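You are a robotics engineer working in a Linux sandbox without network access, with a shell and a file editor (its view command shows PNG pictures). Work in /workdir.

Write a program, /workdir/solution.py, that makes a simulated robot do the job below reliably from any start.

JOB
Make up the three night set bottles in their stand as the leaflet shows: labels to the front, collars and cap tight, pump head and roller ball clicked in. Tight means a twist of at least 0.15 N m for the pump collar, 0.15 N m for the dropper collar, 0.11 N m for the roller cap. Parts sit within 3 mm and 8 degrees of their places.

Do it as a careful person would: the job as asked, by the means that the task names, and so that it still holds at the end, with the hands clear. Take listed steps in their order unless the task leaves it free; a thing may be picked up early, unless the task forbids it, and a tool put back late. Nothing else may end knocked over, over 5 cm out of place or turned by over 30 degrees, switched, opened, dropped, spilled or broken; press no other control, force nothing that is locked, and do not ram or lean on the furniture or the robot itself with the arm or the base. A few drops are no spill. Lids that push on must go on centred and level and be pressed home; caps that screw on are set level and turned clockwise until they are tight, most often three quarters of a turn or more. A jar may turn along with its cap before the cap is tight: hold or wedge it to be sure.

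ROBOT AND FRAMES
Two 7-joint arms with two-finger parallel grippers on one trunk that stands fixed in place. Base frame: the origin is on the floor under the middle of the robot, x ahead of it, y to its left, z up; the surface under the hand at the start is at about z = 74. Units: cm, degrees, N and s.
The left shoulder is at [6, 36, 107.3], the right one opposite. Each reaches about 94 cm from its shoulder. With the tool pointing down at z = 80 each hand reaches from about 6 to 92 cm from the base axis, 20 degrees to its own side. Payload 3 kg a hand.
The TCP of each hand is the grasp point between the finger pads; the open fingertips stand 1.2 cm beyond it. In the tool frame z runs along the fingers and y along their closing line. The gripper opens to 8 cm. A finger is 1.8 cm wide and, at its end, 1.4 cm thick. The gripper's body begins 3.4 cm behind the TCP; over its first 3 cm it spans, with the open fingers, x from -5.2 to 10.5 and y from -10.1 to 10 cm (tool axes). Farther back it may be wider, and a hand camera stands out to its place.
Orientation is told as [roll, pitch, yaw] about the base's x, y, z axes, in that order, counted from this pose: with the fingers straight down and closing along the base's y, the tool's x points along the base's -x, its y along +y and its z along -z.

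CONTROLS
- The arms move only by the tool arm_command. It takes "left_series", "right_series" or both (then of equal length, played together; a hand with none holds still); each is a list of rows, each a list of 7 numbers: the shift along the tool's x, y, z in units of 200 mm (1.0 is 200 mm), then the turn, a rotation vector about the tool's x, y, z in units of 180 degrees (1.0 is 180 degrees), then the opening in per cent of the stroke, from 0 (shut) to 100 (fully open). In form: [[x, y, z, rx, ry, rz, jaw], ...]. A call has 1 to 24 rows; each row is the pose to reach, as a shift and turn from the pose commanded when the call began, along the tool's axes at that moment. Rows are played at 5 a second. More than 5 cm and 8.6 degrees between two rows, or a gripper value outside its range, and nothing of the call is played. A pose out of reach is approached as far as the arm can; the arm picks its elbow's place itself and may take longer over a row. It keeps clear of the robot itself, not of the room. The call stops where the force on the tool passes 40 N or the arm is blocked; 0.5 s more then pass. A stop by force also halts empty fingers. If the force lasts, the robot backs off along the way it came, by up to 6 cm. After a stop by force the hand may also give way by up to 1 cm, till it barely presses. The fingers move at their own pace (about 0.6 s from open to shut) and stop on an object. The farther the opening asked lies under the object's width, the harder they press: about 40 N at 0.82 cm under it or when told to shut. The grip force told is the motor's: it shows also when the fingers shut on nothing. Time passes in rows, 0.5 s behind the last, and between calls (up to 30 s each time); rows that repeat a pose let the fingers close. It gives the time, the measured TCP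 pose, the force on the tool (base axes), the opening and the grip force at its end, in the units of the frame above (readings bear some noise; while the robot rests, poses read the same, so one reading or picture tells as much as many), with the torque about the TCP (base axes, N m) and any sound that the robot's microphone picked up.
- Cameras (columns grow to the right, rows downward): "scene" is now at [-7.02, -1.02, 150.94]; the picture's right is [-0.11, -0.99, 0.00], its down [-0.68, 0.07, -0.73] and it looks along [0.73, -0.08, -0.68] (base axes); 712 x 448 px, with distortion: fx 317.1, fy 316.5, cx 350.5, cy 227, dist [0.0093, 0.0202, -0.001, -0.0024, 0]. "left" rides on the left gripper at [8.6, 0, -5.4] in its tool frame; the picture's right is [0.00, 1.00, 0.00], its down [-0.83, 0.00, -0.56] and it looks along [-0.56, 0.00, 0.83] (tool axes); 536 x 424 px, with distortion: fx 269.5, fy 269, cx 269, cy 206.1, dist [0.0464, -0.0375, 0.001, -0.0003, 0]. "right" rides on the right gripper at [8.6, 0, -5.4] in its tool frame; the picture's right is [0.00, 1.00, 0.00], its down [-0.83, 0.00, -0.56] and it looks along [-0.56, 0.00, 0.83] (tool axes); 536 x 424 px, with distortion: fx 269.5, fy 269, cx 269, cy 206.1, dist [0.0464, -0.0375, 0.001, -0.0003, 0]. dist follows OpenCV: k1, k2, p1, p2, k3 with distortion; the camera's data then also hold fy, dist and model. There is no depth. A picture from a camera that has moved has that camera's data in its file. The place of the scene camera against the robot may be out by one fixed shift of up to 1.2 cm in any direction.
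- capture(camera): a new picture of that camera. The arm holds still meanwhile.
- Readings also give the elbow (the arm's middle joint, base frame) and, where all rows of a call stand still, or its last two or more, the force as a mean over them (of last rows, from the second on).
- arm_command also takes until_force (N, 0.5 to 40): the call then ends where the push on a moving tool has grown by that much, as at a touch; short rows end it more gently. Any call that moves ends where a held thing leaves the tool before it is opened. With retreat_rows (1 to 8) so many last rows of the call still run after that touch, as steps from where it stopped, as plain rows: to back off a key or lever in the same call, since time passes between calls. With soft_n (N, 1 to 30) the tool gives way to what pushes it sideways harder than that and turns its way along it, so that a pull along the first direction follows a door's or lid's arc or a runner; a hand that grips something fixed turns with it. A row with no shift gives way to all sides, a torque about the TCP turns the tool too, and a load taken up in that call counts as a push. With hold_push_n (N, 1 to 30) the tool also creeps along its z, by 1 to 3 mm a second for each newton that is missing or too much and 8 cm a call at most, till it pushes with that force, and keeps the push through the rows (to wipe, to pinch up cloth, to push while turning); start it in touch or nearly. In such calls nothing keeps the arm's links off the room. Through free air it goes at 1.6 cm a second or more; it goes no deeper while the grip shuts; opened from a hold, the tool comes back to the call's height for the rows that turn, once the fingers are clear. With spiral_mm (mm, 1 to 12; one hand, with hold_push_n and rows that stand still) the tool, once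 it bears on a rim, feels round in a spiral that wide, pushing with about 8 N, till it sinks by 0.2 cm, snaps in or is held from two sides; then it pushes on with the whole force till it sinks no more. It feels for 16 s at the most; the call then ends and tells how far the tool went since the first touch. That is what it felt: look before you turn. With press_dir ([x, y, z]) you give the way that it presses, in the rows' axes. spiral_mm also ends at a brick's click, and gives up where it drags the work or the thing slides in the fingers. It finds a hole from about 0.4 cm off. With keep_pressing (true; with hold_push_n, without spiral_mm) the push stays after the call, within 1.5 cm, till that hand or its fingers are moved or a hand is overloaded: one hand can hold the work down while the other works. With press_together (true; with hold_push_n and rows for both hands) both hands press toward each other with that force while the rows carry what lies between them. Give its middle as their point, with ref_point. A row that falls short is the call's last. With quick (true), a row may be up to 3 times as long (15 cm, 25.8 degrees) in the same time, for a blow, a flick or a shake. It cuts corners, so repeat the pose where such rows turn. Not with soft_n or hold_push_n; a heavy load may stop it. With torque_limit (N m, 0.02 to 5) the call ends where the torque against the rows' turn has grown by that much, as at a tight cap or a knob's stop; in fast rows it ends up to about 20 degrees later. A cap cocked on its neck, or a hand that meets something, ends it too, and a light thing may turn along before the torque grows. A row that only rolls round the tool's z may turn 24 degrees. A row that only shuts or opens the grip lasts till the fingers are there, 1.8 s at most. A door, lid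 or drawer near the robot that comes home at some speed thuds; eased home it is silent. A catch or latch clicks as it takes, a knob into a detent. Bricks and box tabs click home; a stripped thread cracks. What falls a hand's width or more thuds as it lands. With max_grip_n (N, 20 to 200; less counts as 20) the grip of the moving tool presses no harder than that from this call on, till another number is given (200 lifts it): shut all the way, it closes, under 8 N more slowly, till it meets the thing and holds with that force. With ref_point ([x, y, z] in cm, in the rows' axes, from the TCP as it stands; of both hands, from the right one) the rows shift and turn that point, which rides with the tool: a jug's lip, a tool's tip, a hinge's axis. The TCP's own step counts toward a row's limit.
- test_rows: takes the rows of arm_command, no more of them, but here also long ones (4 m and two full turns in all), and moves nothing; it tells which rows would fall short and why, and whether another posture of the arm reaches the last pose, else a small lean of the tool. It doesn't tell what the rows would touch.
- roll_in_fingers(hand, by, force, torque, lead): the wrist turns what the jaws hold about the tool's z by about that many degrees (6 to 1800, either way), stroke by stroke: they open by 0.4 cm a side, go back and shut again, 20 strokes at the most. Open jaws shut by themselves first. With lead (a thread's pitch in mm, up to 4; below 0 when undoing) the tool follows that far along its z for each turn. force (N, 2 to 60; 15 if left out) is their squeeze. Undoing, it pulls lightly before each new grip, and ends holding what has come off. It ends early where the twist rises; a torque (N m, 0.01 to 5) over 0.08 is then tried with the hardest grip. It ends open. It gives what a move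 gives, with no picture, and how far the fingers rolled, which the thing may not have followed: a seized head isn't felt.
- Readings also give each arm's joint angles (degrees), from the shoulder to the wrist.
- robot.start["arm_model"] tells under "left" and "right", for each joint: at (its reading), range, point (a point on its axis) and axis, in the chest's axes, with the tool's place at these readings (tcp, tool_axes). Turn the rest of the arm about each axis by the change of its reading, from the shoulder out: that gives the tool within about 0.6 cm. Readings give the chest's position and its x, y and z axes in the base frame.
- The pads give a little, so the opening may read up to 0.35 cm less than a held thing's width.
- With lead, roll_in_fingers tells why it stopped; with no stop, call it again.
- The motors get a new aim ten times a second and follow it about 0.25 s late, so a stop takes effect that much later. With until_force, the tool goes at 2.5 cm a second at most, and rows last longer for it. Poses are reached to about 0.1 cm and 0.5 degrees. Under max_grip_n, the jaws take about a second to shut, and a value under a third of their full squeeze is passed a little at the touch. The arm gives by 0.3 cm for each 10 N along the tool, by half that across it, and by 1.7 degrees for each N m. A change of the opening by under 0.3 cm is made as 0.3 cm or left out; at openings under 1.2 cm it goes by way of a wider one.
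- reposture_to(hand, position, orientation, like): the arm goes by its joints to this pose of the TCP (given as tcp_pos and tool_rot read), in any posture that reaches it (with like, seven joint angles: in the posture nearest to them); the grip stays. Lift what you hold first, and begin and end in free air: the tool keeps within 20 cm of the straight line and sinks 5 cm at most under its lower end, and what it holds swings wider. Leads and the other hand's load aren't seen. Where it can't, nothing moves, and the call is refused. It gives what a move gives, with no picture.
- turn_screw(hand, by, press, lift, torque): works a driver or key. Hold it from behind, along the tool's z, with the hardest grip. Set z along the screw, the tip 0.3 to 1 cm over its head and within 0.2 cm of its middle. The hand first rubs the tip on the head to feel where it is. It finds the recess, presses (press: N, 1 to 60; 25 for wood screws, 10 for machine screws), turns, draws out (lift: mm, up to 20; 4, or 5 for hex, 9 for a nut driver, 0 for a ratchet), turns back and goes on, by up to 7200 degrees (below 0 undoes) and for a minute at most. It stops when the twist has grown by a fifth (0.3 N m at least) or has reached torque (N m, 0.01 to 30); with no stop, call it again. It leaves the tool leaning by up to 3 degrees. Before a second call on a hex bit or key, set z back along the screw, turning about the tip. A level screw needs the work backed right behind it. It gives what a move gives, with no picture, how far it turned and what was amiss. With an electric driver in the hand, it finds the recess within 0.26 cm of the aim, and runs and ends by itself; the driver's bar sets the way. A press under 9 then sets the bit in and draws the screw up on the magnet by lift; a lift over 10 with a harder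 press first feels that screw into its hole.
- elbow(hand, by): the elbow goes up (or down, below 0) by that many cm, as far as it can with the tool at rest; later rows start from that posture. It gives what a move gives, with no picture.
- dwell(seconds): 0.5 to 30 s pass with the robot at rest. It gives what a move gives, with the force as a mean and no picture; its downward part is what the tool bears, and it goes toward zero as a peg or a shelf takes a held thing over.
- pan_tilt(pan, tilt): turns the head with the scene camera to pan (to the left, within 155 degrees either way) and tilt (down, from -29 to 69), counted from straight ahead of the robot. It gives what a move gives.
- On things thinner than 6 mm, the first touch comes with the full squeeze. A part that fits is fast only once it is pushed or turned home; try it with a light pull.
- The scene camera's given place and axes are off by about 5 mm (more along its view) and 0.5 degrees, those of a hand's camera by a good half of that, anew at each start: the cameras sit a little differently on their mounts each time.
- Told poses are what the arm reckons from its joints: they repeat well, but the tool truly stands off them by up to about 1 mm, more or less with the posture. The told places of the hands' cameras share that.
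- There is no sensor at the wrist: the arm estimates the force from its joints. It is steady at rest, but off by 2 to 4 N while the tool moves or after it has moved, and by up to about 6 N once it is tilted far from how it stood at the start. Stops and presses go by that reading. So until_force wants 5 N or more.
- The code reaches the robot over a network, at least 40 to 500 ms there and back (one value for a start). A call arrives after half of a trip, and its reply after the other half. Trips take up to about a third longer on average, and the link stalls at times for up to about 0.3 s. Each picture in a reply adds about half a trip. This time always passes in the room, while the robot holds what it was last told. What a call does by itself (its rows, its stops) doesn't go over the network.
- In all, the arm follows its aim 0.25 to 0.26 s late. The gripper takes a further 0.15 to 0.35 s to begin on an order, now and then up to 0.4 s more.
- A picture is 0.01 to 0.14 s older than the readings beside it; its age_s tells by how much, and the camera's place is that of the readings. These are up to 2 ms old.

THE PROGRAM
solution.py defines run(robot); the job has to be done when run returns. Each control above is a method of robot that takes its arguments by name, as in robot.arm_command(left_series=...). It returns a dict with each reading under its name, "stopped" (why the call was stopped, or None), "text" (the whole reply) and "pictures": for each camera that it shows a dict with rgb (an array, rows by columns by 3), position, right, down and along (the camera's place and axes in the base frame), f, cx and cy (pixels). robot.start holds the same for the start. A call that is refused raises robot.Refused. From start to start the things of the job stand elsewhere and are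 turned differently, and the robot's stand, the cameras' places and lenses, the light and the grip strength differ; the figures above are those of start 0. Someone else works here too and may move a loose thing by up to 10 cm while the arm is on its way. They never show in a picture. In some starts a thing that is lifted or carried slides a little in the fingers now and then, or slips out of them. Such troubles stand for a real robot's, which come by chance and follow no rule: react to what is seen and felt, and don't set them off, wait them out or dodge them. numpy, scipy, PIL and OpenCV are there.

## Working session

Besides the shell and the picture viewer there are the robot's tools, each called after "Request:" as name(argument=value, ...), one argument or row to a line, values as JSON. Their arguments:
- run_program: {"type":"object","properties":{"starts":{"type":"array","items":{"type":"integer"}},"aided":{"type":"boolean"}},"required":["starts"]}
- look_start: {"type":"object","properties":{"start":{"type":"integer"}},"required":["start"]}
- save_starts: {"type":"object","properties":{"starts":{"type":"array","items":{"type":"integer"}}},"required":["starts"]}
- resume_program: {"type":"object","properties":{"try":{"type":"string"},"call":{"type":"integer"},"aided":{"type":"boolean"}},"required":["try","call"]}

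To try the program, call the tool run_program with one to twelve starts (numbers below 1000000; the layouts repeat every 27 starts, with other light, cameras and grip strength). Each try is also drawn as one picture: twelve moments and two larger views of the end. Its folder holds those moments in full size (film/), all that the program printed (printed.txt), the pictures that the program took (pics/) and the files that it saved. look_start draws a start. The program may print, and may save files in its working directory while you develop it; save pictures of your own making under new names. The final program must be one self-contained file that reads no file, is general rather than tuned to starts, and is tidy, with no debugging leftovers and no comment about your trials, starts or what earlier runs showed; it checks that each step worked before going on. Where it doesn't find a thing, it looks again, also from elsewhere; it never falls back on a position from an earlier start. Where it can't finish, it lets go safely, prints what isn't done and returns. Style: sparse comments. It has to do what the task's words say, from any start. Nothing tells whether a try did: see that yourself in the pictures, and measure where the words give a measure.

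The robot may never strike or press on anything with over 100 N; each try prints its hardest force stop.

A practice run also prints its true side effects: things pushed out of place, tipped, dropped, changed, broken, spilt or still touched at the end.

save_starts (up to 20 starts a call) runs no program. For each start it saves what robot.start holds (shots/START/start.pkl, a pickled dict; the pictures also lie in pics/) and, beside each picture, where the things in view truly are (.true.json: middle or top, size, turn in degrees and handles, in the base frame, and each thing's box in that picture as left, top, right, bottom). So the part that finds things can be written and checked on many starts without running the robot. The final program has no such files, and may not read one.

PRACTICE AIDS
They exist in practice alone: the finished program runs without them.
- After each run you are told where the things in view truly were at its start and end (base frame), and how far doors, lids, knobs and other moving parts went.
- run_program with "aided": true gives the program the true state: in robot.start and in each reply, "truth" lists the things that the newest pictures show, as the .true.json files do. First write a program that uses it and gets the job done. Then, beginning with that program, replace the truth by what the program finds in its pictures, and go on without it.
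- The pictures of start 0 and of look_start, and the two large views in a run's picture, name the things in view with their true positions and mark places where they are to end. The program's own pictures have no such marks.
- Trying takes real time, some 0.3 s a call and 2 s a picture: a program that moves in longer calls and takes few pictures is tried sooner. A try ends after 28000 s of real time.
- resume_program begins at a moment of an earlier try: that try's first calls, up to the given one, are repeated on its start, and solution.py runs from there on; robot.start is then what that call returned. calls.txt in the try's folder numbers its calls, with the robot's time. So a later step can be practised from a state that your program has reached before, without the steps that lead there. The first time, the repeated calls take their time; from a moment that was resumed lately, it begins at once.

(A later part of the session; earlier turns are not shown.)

View /workdir/m.png

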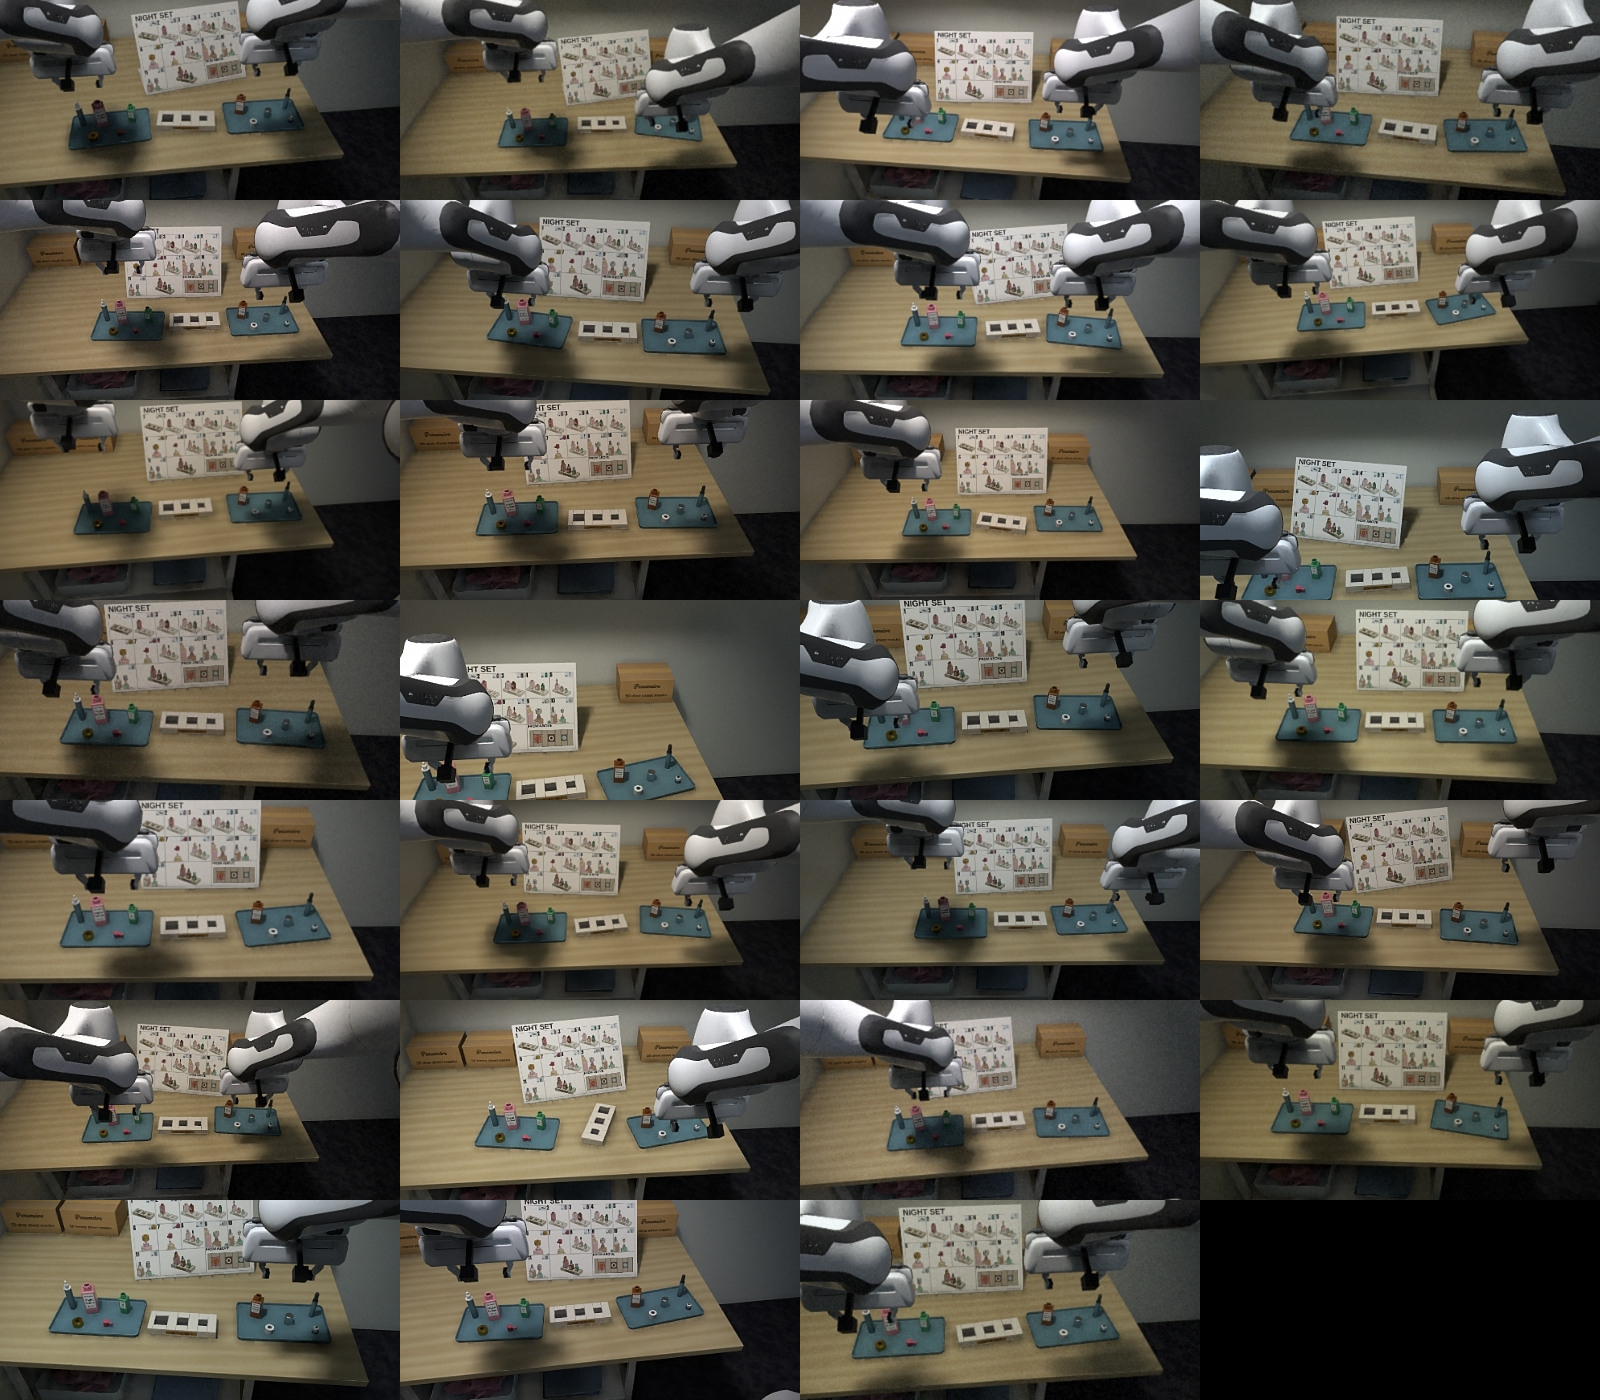

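```bash
mkdir -p /workdir/dev; cd /workdir; cat > dev/lib0.py <<'E'
import numpy as np, cv2, math, pickle
from scipy.spatial.transform import Rotation as Rot
R0=np.diag([-1.,1.,-1.])
def rot(roll=0,pitch=0,yaw=0): return Rot.from_euler('xyz',[roll,pitch,yaw],degrees=True).as_matrix()@R0
class B:
    def __init__(s,robot):
        s.r=robot; s.st=dict(robot.start); s.jaw={'left':100,'right':100}; s.log=[]
    def call(s,name,**k):
        o=getattr(s.r,name)(**k); s.st.update(o); return o
    def pose(s,h): return np.array(s.st[h+'_tcp_pos'],float),rot(*s.st[h+'_tool_rot'])
    def move(s,h,p=None,R=None,jaw=None,step=4.5,astep=8,**k):
        if jaw is not None: s.jaw[h]=jaw
        while True:
            p0,Ra=s.pose(h)
            if p is None: p=p0
            if R is None: R=Ra
            d=Ra.T@(np.array(p,float)-p0); rv=Rot.from_matrix(Ra.T@R).as_rotvec(degrees=True)
            n=max(1,math.ceil(max(np.linalg.norm(d)/step,np.linalg.norm(rv)/astep)))
            rows=[[*(d*i/n/20),*(rv*i/n/180),s.jaw[h]] for i in range(1,min(n,24)+1)]
            o=s.call('arm_command',**{h+'_series':[[float(x) for x in r] for r in rows]},**k)
            if n<=24 or o['stopped']: return o
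    def snap(s,h,name):
        o=s.call('capture',camera=h); p=o['pictures'][h]
        pickle.dump((p,o.get('truth'),{k:v for k,v in s.st.items() if k not in('pictures','truth')}),open(name+'.pkl','wb'))
        cv2.imwrite(name+'.png',cv2.rotate(p['rgb'][...,::-1],cv2.ROTATE_180) if h!='scene' else p['rgb'][...,::-1])
        return p
E
cat dev/lib0.py > solution.py; cat >> solution.py <<'E'
def run(robot):
    b=B(robot)
    o=b.move('left',[72,2,104],rot(0,-30,0)); print(o['text']); print(list(o.keys()), list(o['pictures']))
    b.snap('left','a0')
    i=0
    for z,x in [(101,91),(93,88),(86,85)]:
        for y in ([13,2,-9] if z!=93 else [-9,2,13]):
            o=b.move('left',[x,y,z],rot(0,-30,0)); print(o['left_tcp_pos'],o['stopped'],o['t'])
            b.snap('left',f'l{z}_{y}')
    b.move('left',[70,15,104],rot(0,0,0))
E
```

```text
(no output)
```

Request:
run_program(
  starts=[22],
  aided=true,
)

```text
start 22: the program ran to its end; ended at 19 s after 21 calls; force stops 0; side effects: none; picture: runs/004_start22/film.png
truly, at the start (base frame, cm): bottle stand middle [75.0, -10.0, 75.4], turned -90.0 degrees; lotion bottle middle [76.0, 19.5, 79.4], turned -76.0 degrees; serum bottle middle [76.6, -30.4, 78.4], turned -115.0 degrees; eye gel bottle middle [76.0, 9.0, 78.0], turned -102.0 degrees; pump stem middle [76.5, 26.0, 79.8], turned -90.0 degrees; dropper pipette middle [75.7, -47.4, 79.2], turned -95.0 degrees; pump collar middle [69.0, 22.0, 75.3], turned -90.0 degrees; pump head middle [69.2, 12.8, 75.3], turned -20.0 degrees; dropper collar middle [69.3, -33.3, 75.3], turned -95.0 degrees; roller cap middle [72.8, -39.6, 76.0], turned -95.0 degrees; left serum tray middle [73.0, 16.5, 78.2], turned -90.0 degrees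; night set leaflet middle [104.9, 1.0, 87.3], turned -85.0 degrees
truly, at the end (base frame, cm): bottle stand middle [75.0, -10.0, 75.4], turned -90.0 degrees; lotion bottle middle [76.0, 19.5, 79.4], turned -76.0 degrees; serum bottle middle [76.6, -30.4, 78.4], turned -115.0 degrees; eye gel bottle middle [76.0, 9.0, 78.0], turned -102.0 degrees; pump stem middle [76.5, 26.0, 79.8], turned -90.0 degrees; dropper pipette middle [75.7, -47.4, 79.2], turned -95.0 degrees; pump collar middle [69.0, 22.0, 75.3], turned -90.0 degrees; pump head middle [69.2, 12.8, 75.3], turned -20.0 degrees; dropper collar middle [69.3, -33.3, 75.3], turned -95.0 degrees; roller cap middle [72.8, -39.6, 76.0], turned -95.0 degrees; left serum tray middle [73.0, 16.5, 78.2], turned -90.0 degrees; night set leaflet middle [104.9, 1.0, 87.3], turned -85.0 degrees
t: 1.4
left_tcp_pos: [72.07, 2.02, 104.04]
left_tool_rot: [0.2, -29.8, 0.0]
left_ft_force: [-0.1, -0.1, -0.5]
left_ft_torque: [0.14, -0.14, 0.03]
left_finger_gap: 8.0
left_grasp_force: 0.1
left_joint angles: [30.1, 24.8, -1.7, 97.5, -24.6, 33.6, 46.5]
left_elbow: [24.01, 25.79, 132.5]
right_tcp_pos: [32.26, -68.78, 102.61]
right_tool_rot: [-0.1, 0.0, 0.0]
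right_ft_force: [-0.6, 0.5, 0.3]
right_ft_torque: [0.11, -0.12, -0.09]
right_finger_gap: 8.0
right_grasp_force: 0.1
right_joint angles: [-51.7, -18.9, 0.4, 146.0, 0.1, 52.8, -51.4]
right_elbow: [4.49, -33.98, 139.91]
left joints allow a turn about the tool's z of: [270.0, -120.0]
chest position: [-0.0, 0.02, 107.3]
chest axes: [[1.0, 0.0, 0.0], [0.0, 1.0, -0.0001], [0.0, 0.0001, 1.0]]
head pan, tilt: [-5.8, 42.1]
['stopped', 'text', 't', 'left_tcp_pos', 'left_tool_rot', 'left_ft_force', 'left_ft_torque', 'left_finger_gap', 'left_grasp_force', 'left_joint angles', 'left_elbow', 'right_tcp_pos', 'right_tool_rot', 'right_ft_force', 'right_ft_torque', 'right_finger_gap', 'right_grasp_force', 'right_joint angles', 'right_elbow', "left joints allow a turn about the tool's z of", 'chest position', 'chest axes', 'head pan, tilt', 'truth', 'pictures'] []
[90.95, 12.9, 101.0] None 3.6
[90.82, 8.62, 100.98] None 5.2
[90.71, 8.21, 100.95] None 6.6
[90.25, 6.58, 100.14] None 8.2
[88.02, 1.98, 93.01] None 9.8
[87.93, 12.96, 93.02] None 11.5
[85.03, 13.11, 86.02] None 12.9
[84.92, 2.01, 86.06] None 14.5
[84.94, -4.28, 86.04] None 16.1
```

```bash
cd /workdir; ls -R runs/004_start22; cat runs/004_start22/calls.txt | cut -c1-200
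```

```text
runs/004_start22:
a0.pkl
a0.png
calls.txt
film
film.png
l101_-9.pkl
l101_-9.png
l101_13.pkl
l101_13.png
l101_2.pkl
l101_2.png
l86_-9.pkl
l86_-9.png
l86_13.pkl
l86_13.png
l86_2.pkl
l86_2.png
l93_-9.pkl
l93_-9.png
l93_13.pkl
l93_13.png
l93_2.pkl
l93_2.png
pics
printed.txt
solution.py

runs/004_start22/film:
00_0s.png
01_0s.png
02_5s.png
03_5s.png
04_5s.png
05_11s.png
06_11s.png
07_19s.png
08_19s.png
09_19s.png
10_19s.png
11_19s.png

runs/004_start22/pics:
000_left.json
000_left.png
000_right.json
000_right.png
000_scene.json
000_scene.png
002_left.json
002_left.png
004_left.json
004_left.png
007_left.json
007_left.png
009_left.json
009_left.png
011_left.json
011_left.png
013_left.json
013_left.png
016_left.json
016_left.png
018_left.json
018_left.png
020_left.json
020_left.png
022_left.json
022_left.png
1 1.4 s arm_command
2 1.6 s capture
3 3.6 s arm_command
4 3.8 s capture
5 5.2 s arm_command
6 5.5 s capture
7 6.6 s arm_command
8 6.8 s capture
9 8.2 s arm_command
10 8.4 s capture
11 9.8 s arm_command
12 10.1 s capture
13 11.5 s arm_command
14 11.7 s capture
15 12.9 s arm_command
16 13.1 s capture
17 14.5 s arm_command
18 14.7 s capture
19 16.1 s arm_command
20 16.2 s capture
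21 19.1 s arm_command
```

View /workdir/runs/004_start22/film.png

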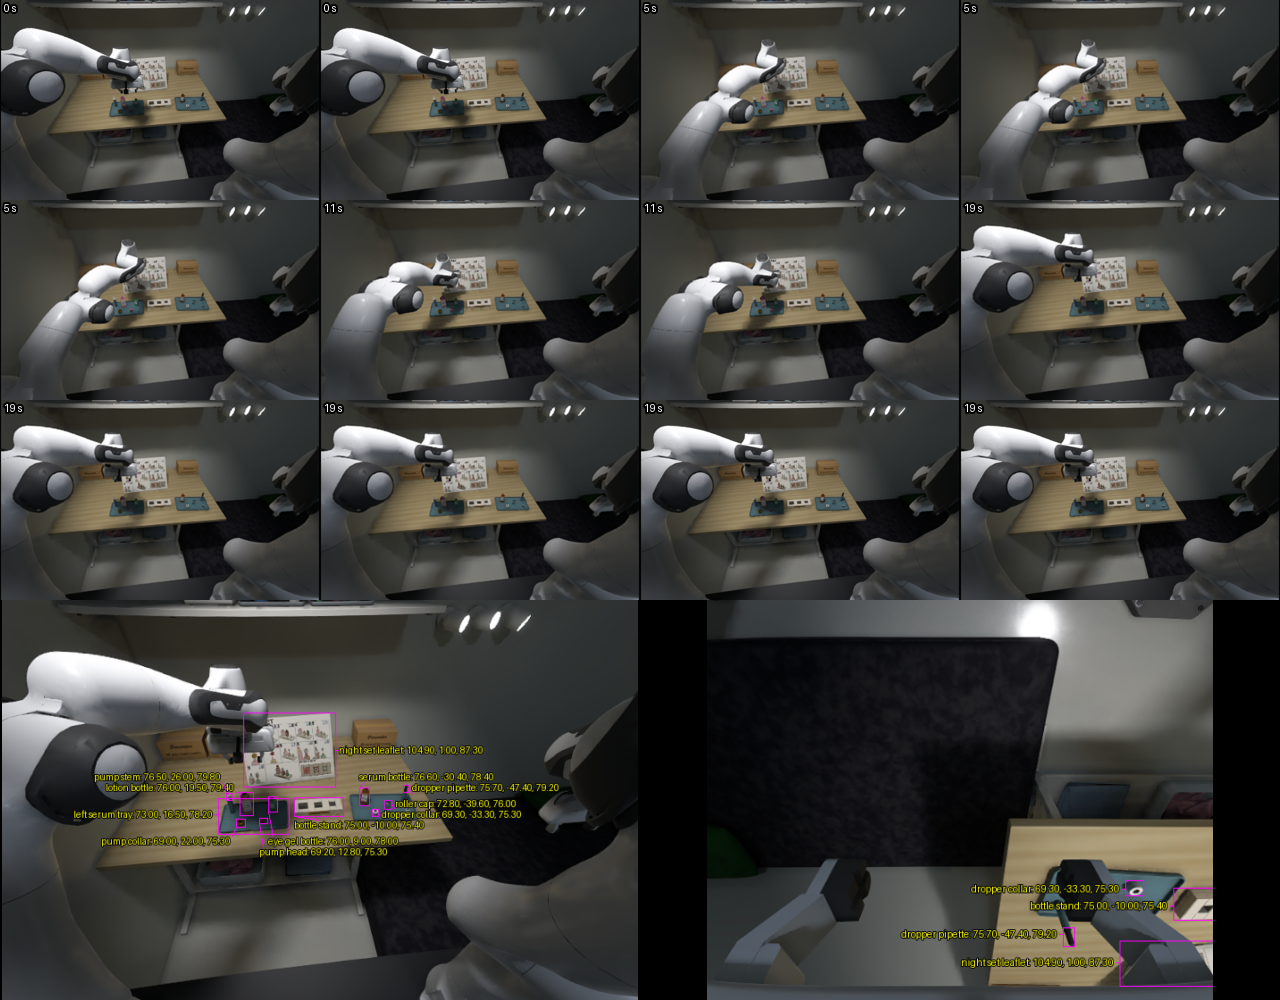

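```bash
cd /workdir; cat > dev/mont.py <<'E'
import sys,cv2,numpy as np
def mont(files,out,cols=3,scale=1.0,crop=None,gamma=1.0):
    ims=[]
    for f in files:
        im=cv2.imread(f) if isinstance(f,str) else f
        if crop: im=im[crop[1]:crop[3],crop[0]:crop[2]]
        if gamma!=1: im=(255*(im/255.)**gamma).astype(np.uint8)
        im=cv2.resize(im,None,fx=scale,fy=scale,interpolation=cv2.INTER_CUBIC)
        if isinstance(f,str): cv2.putText(im,f.split('/')[-1][:-4],(4,14),0,0.5,(0,255,255),1)
        ims.append(im)
    h=max(i.shape[0] for i in ims); w=max(i.shape[1] for i in ims)
    W=np.zeros((h*((len(ims)+cols-1)//cols),w*cols,3),np.uint8)
    for k,i in enumerate(ims): W[k//cols*h:k//cols*h+i.shape[0],k%cols*w:k%cols*w+i.shape[1]]=i
    cv2.imwrite(out,W)
if __name__=='__main__':
    import argparse
    a=argparse.ArgumentParser(); a.add_argument('f',nargs='+'); a.add_argument('-o',default='/workdir/m.png'); a.add_argument('-c',type=int,default=3); a.add_argument('-s',type=float,default=1); a.add_argument('-g',type=float,default=1); a.add_argument('--crop',type=int,nargs=4)
    a=a.parse_args(); mont(a.f,a.o,a.c,a.s,a.crop,a.g)
E
cd runs/004_start22; python3 ../../dev/mont.py l93_13.png l93_2.png l86_13.png l86_-9.png -c 2 -s 1.7 -g 0.7
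```

```text
(no output)
```

View /workdir/m.png

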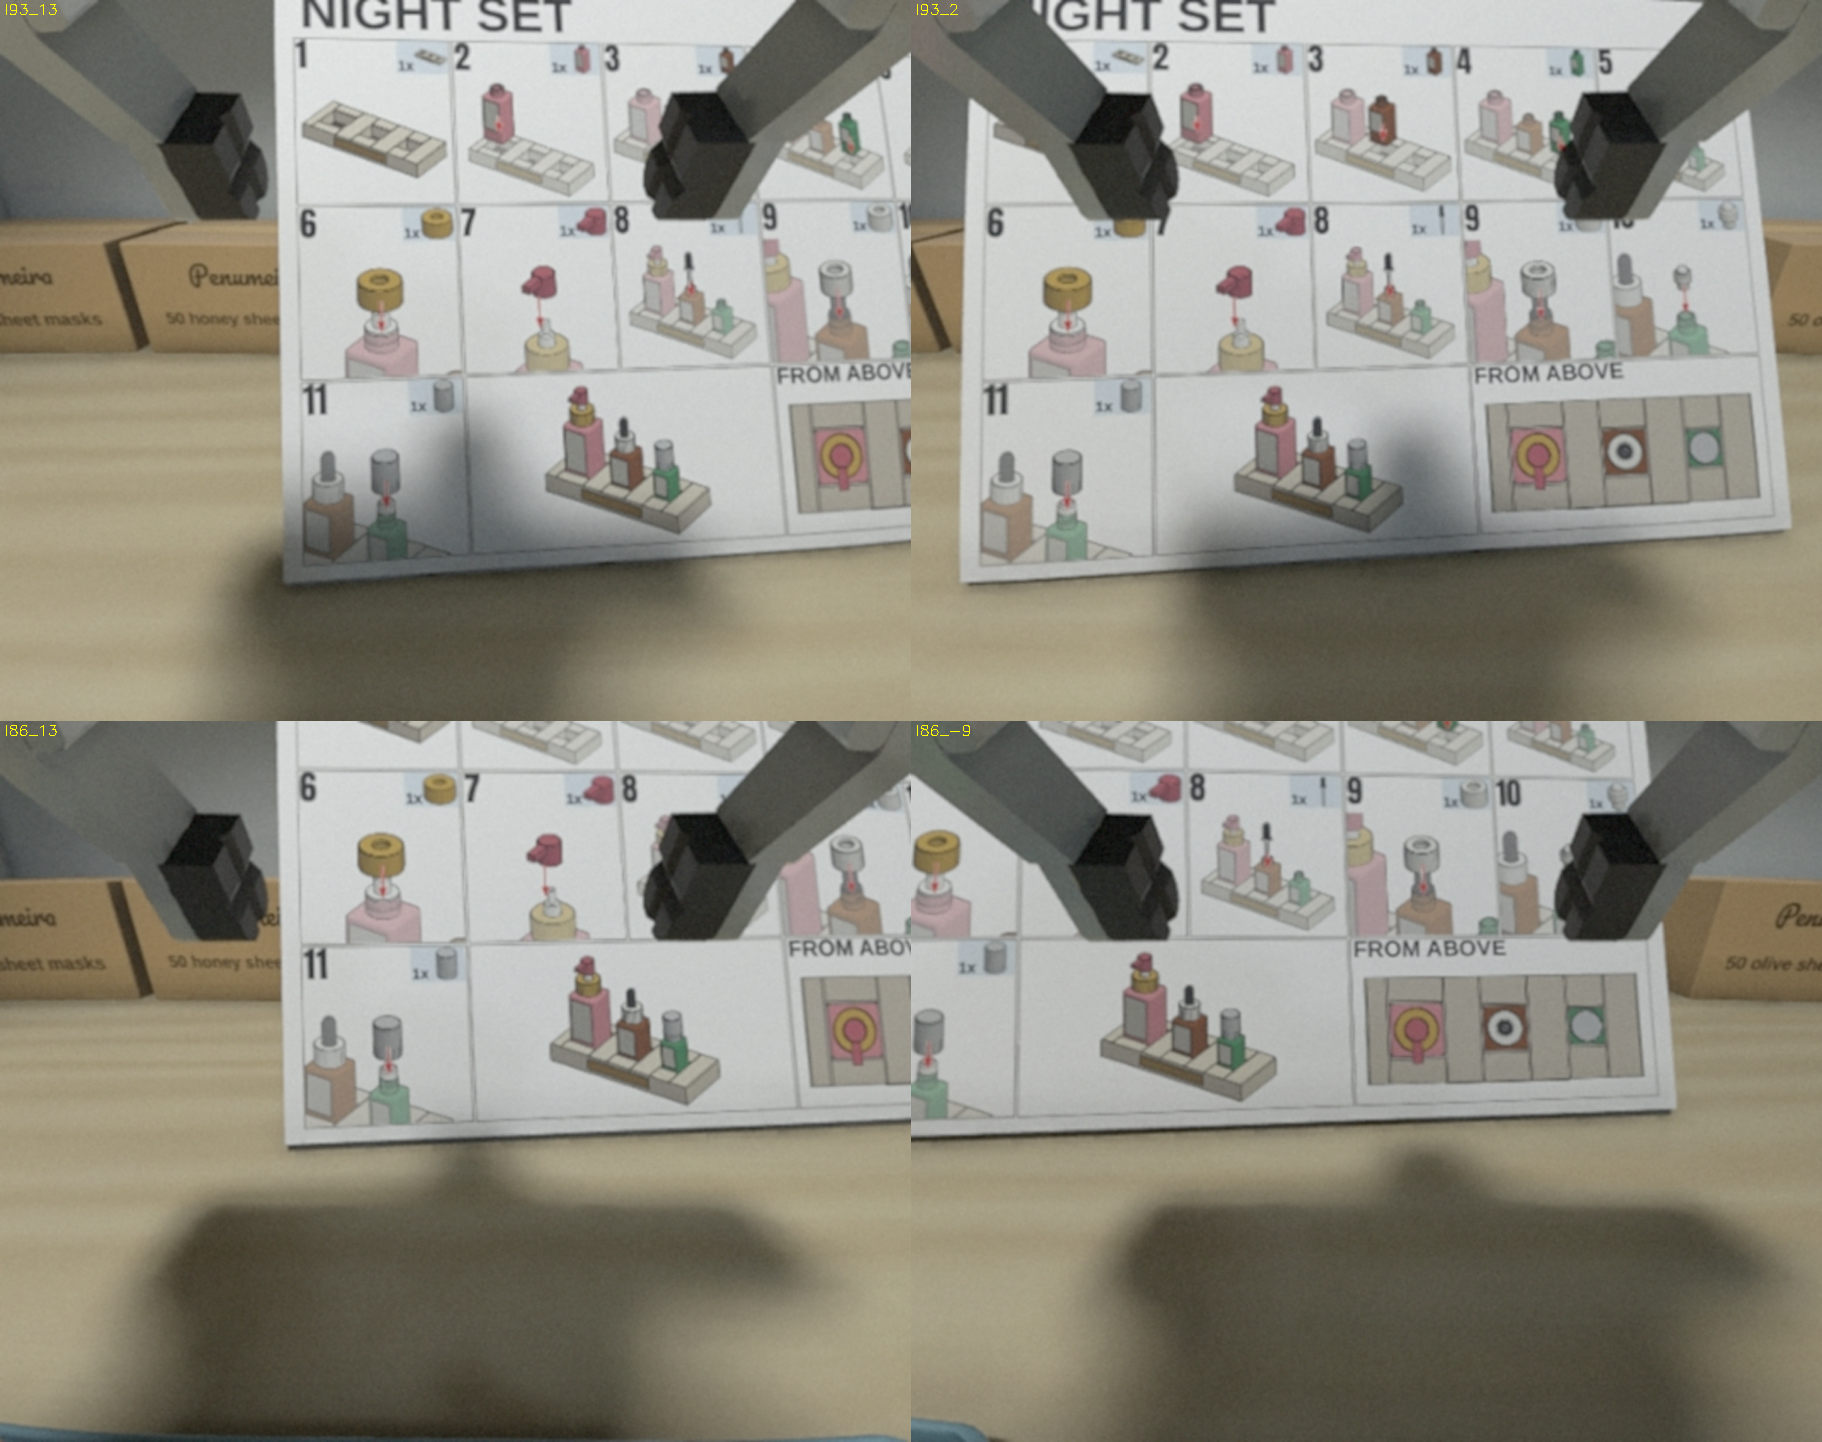

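```bash
cd /workdir; cat dev/lib0.py > solution.py; cat >> solution.py <<'E'
def run(robot):
    b=B(robot)
    def look(h,name,cam,pitch,yaw=0):
        R=rot(0,pitch,yaw); p=np.array(cam)-R@np.array([8.6,0,-5.4])
        o=b.move(h,p,R); print(name,p.round(1),o[h+'_tcp_pos'],o['stopped'],o['t'])
        b.snap(h,name)
    b.move('left',[60,31,102],rot(0,0,0))
    look('left','Ltop',[73,31.5,104],34)
    look('left','Lobl',[62,31.5,95],0)
    look('left','Lobl2',[65,39,93],0)
    look('left','Lobl3',[65,26,93],0)
    look('left','Lside0',[56,33,90],-45)
    look('left','Lside1',[58,38,82],-50)
    look('left','Lside2',[58,26,82],-50)
    look('left','Sside',[58,8,82],-50)
    look('left','Sobl',[62,8,95],0)
    look('left','Sobl2',[66,6,88],0)
    look('left','Stop',[75,5,98],34)
    b.move('left',[55,40,104],rot(0,0,0))
    look('right','Rtop',[75,-22.7,104],34)
    look('right','Robl',[63,-22.7,94],0)
    look('right','Robl2',[65,-30,91],0)
    look('right','Robl3',[65,-18,91],0)
    look('right','Rside0',[56,-22,90],-45)
    look('right','Rside1',[60,-30,82],-50)
    look('right','Rside2',[60,-18,82],-50)
    b.move('right',[55,-30,104],rot(0,0,0))
E
```

```text
(no output)
```

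Request:
run_program(
  starts=[12],
  aided=true,
)

```text
start 12: the program ran to its end; ended at 43 s after 39 calls; force stops 0; side effects: none; picture: runs/005_start12/film.png
truly, at the start (base frame, cm): bottle stand middle [75.0, 5.0, 75.4], turned -90.0 degrees; lotion bottle middle [76.0, 34.5, 79.4], turned -76.0 degrees; serum bottle middle [78.6, -15.3, 78.4], turned -113.0 degrees; eye gel bottle middle [76.0, 24.0, 78.0], turned -102.0 degrees; pump stem middle [76.5, 41.0, 79.8], turned -90.0 degrees; dropper pipette middle [78.4, -32.3, 79.2], turned -93.0 degrees; pump collar middle [69.0, 37.0, 75.3], turned -90.0 degrees; pump head middle [69.3, 27.8, 75.3], turned -20.0 degrees; dropper collar middle [71.5, -18.5, 75.3], turned -93.0 degrees; roller ball middle [71.4, -32.0, 75.7], turned -93.0 degrees; roller cap middle [75.2, -24.7, 76.0], turned -93.0 degrees; left serum tray middle [73.0, 31.5, 78.2], turned -90.0 degrees; right serum tray middle [75.3, -22.7, 77.3], turned -93.0 degrees
truly, at the end (base frame, cm): bottle stand middle [75.0, 5.0, 75.4], turned -90.0 degrees; lotion bottle middle [76.0, 34.5, 79.4], turned -76.0 degrees; serum bottle middle [78.6, -15.3, 78.4], turned -113.0 degrees; eye gel bottle middle [76.0, 24.0, 78.0], turned -102.0 degrees; pump stem middle [76.5, 41.0, 79.8], turned -90.0 degrees; dropper pipette middle [78.4, -32.3, 79.2], turned -93.0 degrees; pump collar middle [69.0, 37.0, 75.3], turned -90.0 degrees; pump head middle [69.3, 27.8, 75.3], turned -20.0 degrees; dropper collar middle [71.5, -18.5, 75.3], turned -93.0 degrees; roller ball middle [71.4, -32.0, 75.7], turned -93.0 degrees; roller cap middle [75.2, -24.7, 76.0], turned -93.0 degrees; left serum tray middle [73.0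, 31.5, 78.2], turned -90.0 degrees; right serum tray middle [75.3, -22.7, 77.3], turned -93.0 degrees
Ltop [77.1 31.5 94.7] [74.56, 31.5, 95.74] None 3.2
Lobl [70.6 31.5 89.6] [70.58, 31.56, 89.66] None 5.4
Lobl2 [73.6 39.  87.6] [73.65, 38.95, 87.52] None 6.8
Lobl3 [73.6 26.  87.6] [73.6, 25.96, 87.67] None 8.9
Lside0 [65.9 33.  92.3] [65.8, 33.01, 92.25] None 11.4
Lside1 [67.7 38.  85.1] [66.85, 35.53, 88.76] None 13.4
Lside2 [67.7 26.  85.1] [66.99, 34.74, 88.49] None 14.9
Sside [67.7  8.  85.1] [67.54, 8.06, 85.09] None 17.2
Sobl [70.6  8.  89.6] [70.59, 7.92, 89.53] None 19.9
Sobl2 [74.6  6.  82.6] [74.66, 6.03, 82.74] None 21.4
Stop [79.1  5.  88.7] [76.2, 5.69, 84.68] None 23.3
Rtop [ 79.1 -22.7  94.7] [74.33, -21.16, 97.68] None 28.8
Robl [ 71.6 -22.7  88.6] [71.51, -22.69, 88.73] None 31.1
Robl2 [ 73.6 -30.   85.6] [73.67, -29.98, 85.51] None 32.6
Robl3 [ 73.6 -18.   85.6] [73.57, -18.01, 85.54] None 34.3
Rside0 [ 65.9 -22.   92.3] [65.87, -22.03, 92.36] None 36.8
Rside1 [ 69.7 -30.   85.1] [68.87, -28.04, 86.94] None 39.0
Rside2 [ 69.7 -18.   85.1] [69.67, -17.98, 85.09] None 40.7
```

```bash
cd /workdir/runs/005_start12; python3 ../../dev/mont.py Ltop.png Lobl.png Lobl2.png Lobl3.png -c 2 -s 1.7 -g 0.7;  python3 ../../dev/mont.py Lside0.png Lside1.png Sside.png Sobl2.png -c 2 -s 1.7 -g 0.7 -o /workdir/m2.png; python3 ../../dev/mont.py Robl2.png Robl3.png Rside1.png Rside2.png -c 2 -s 1.7 -g 0.7 -o /workdir/m3.png
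```

```text
(no output)
```

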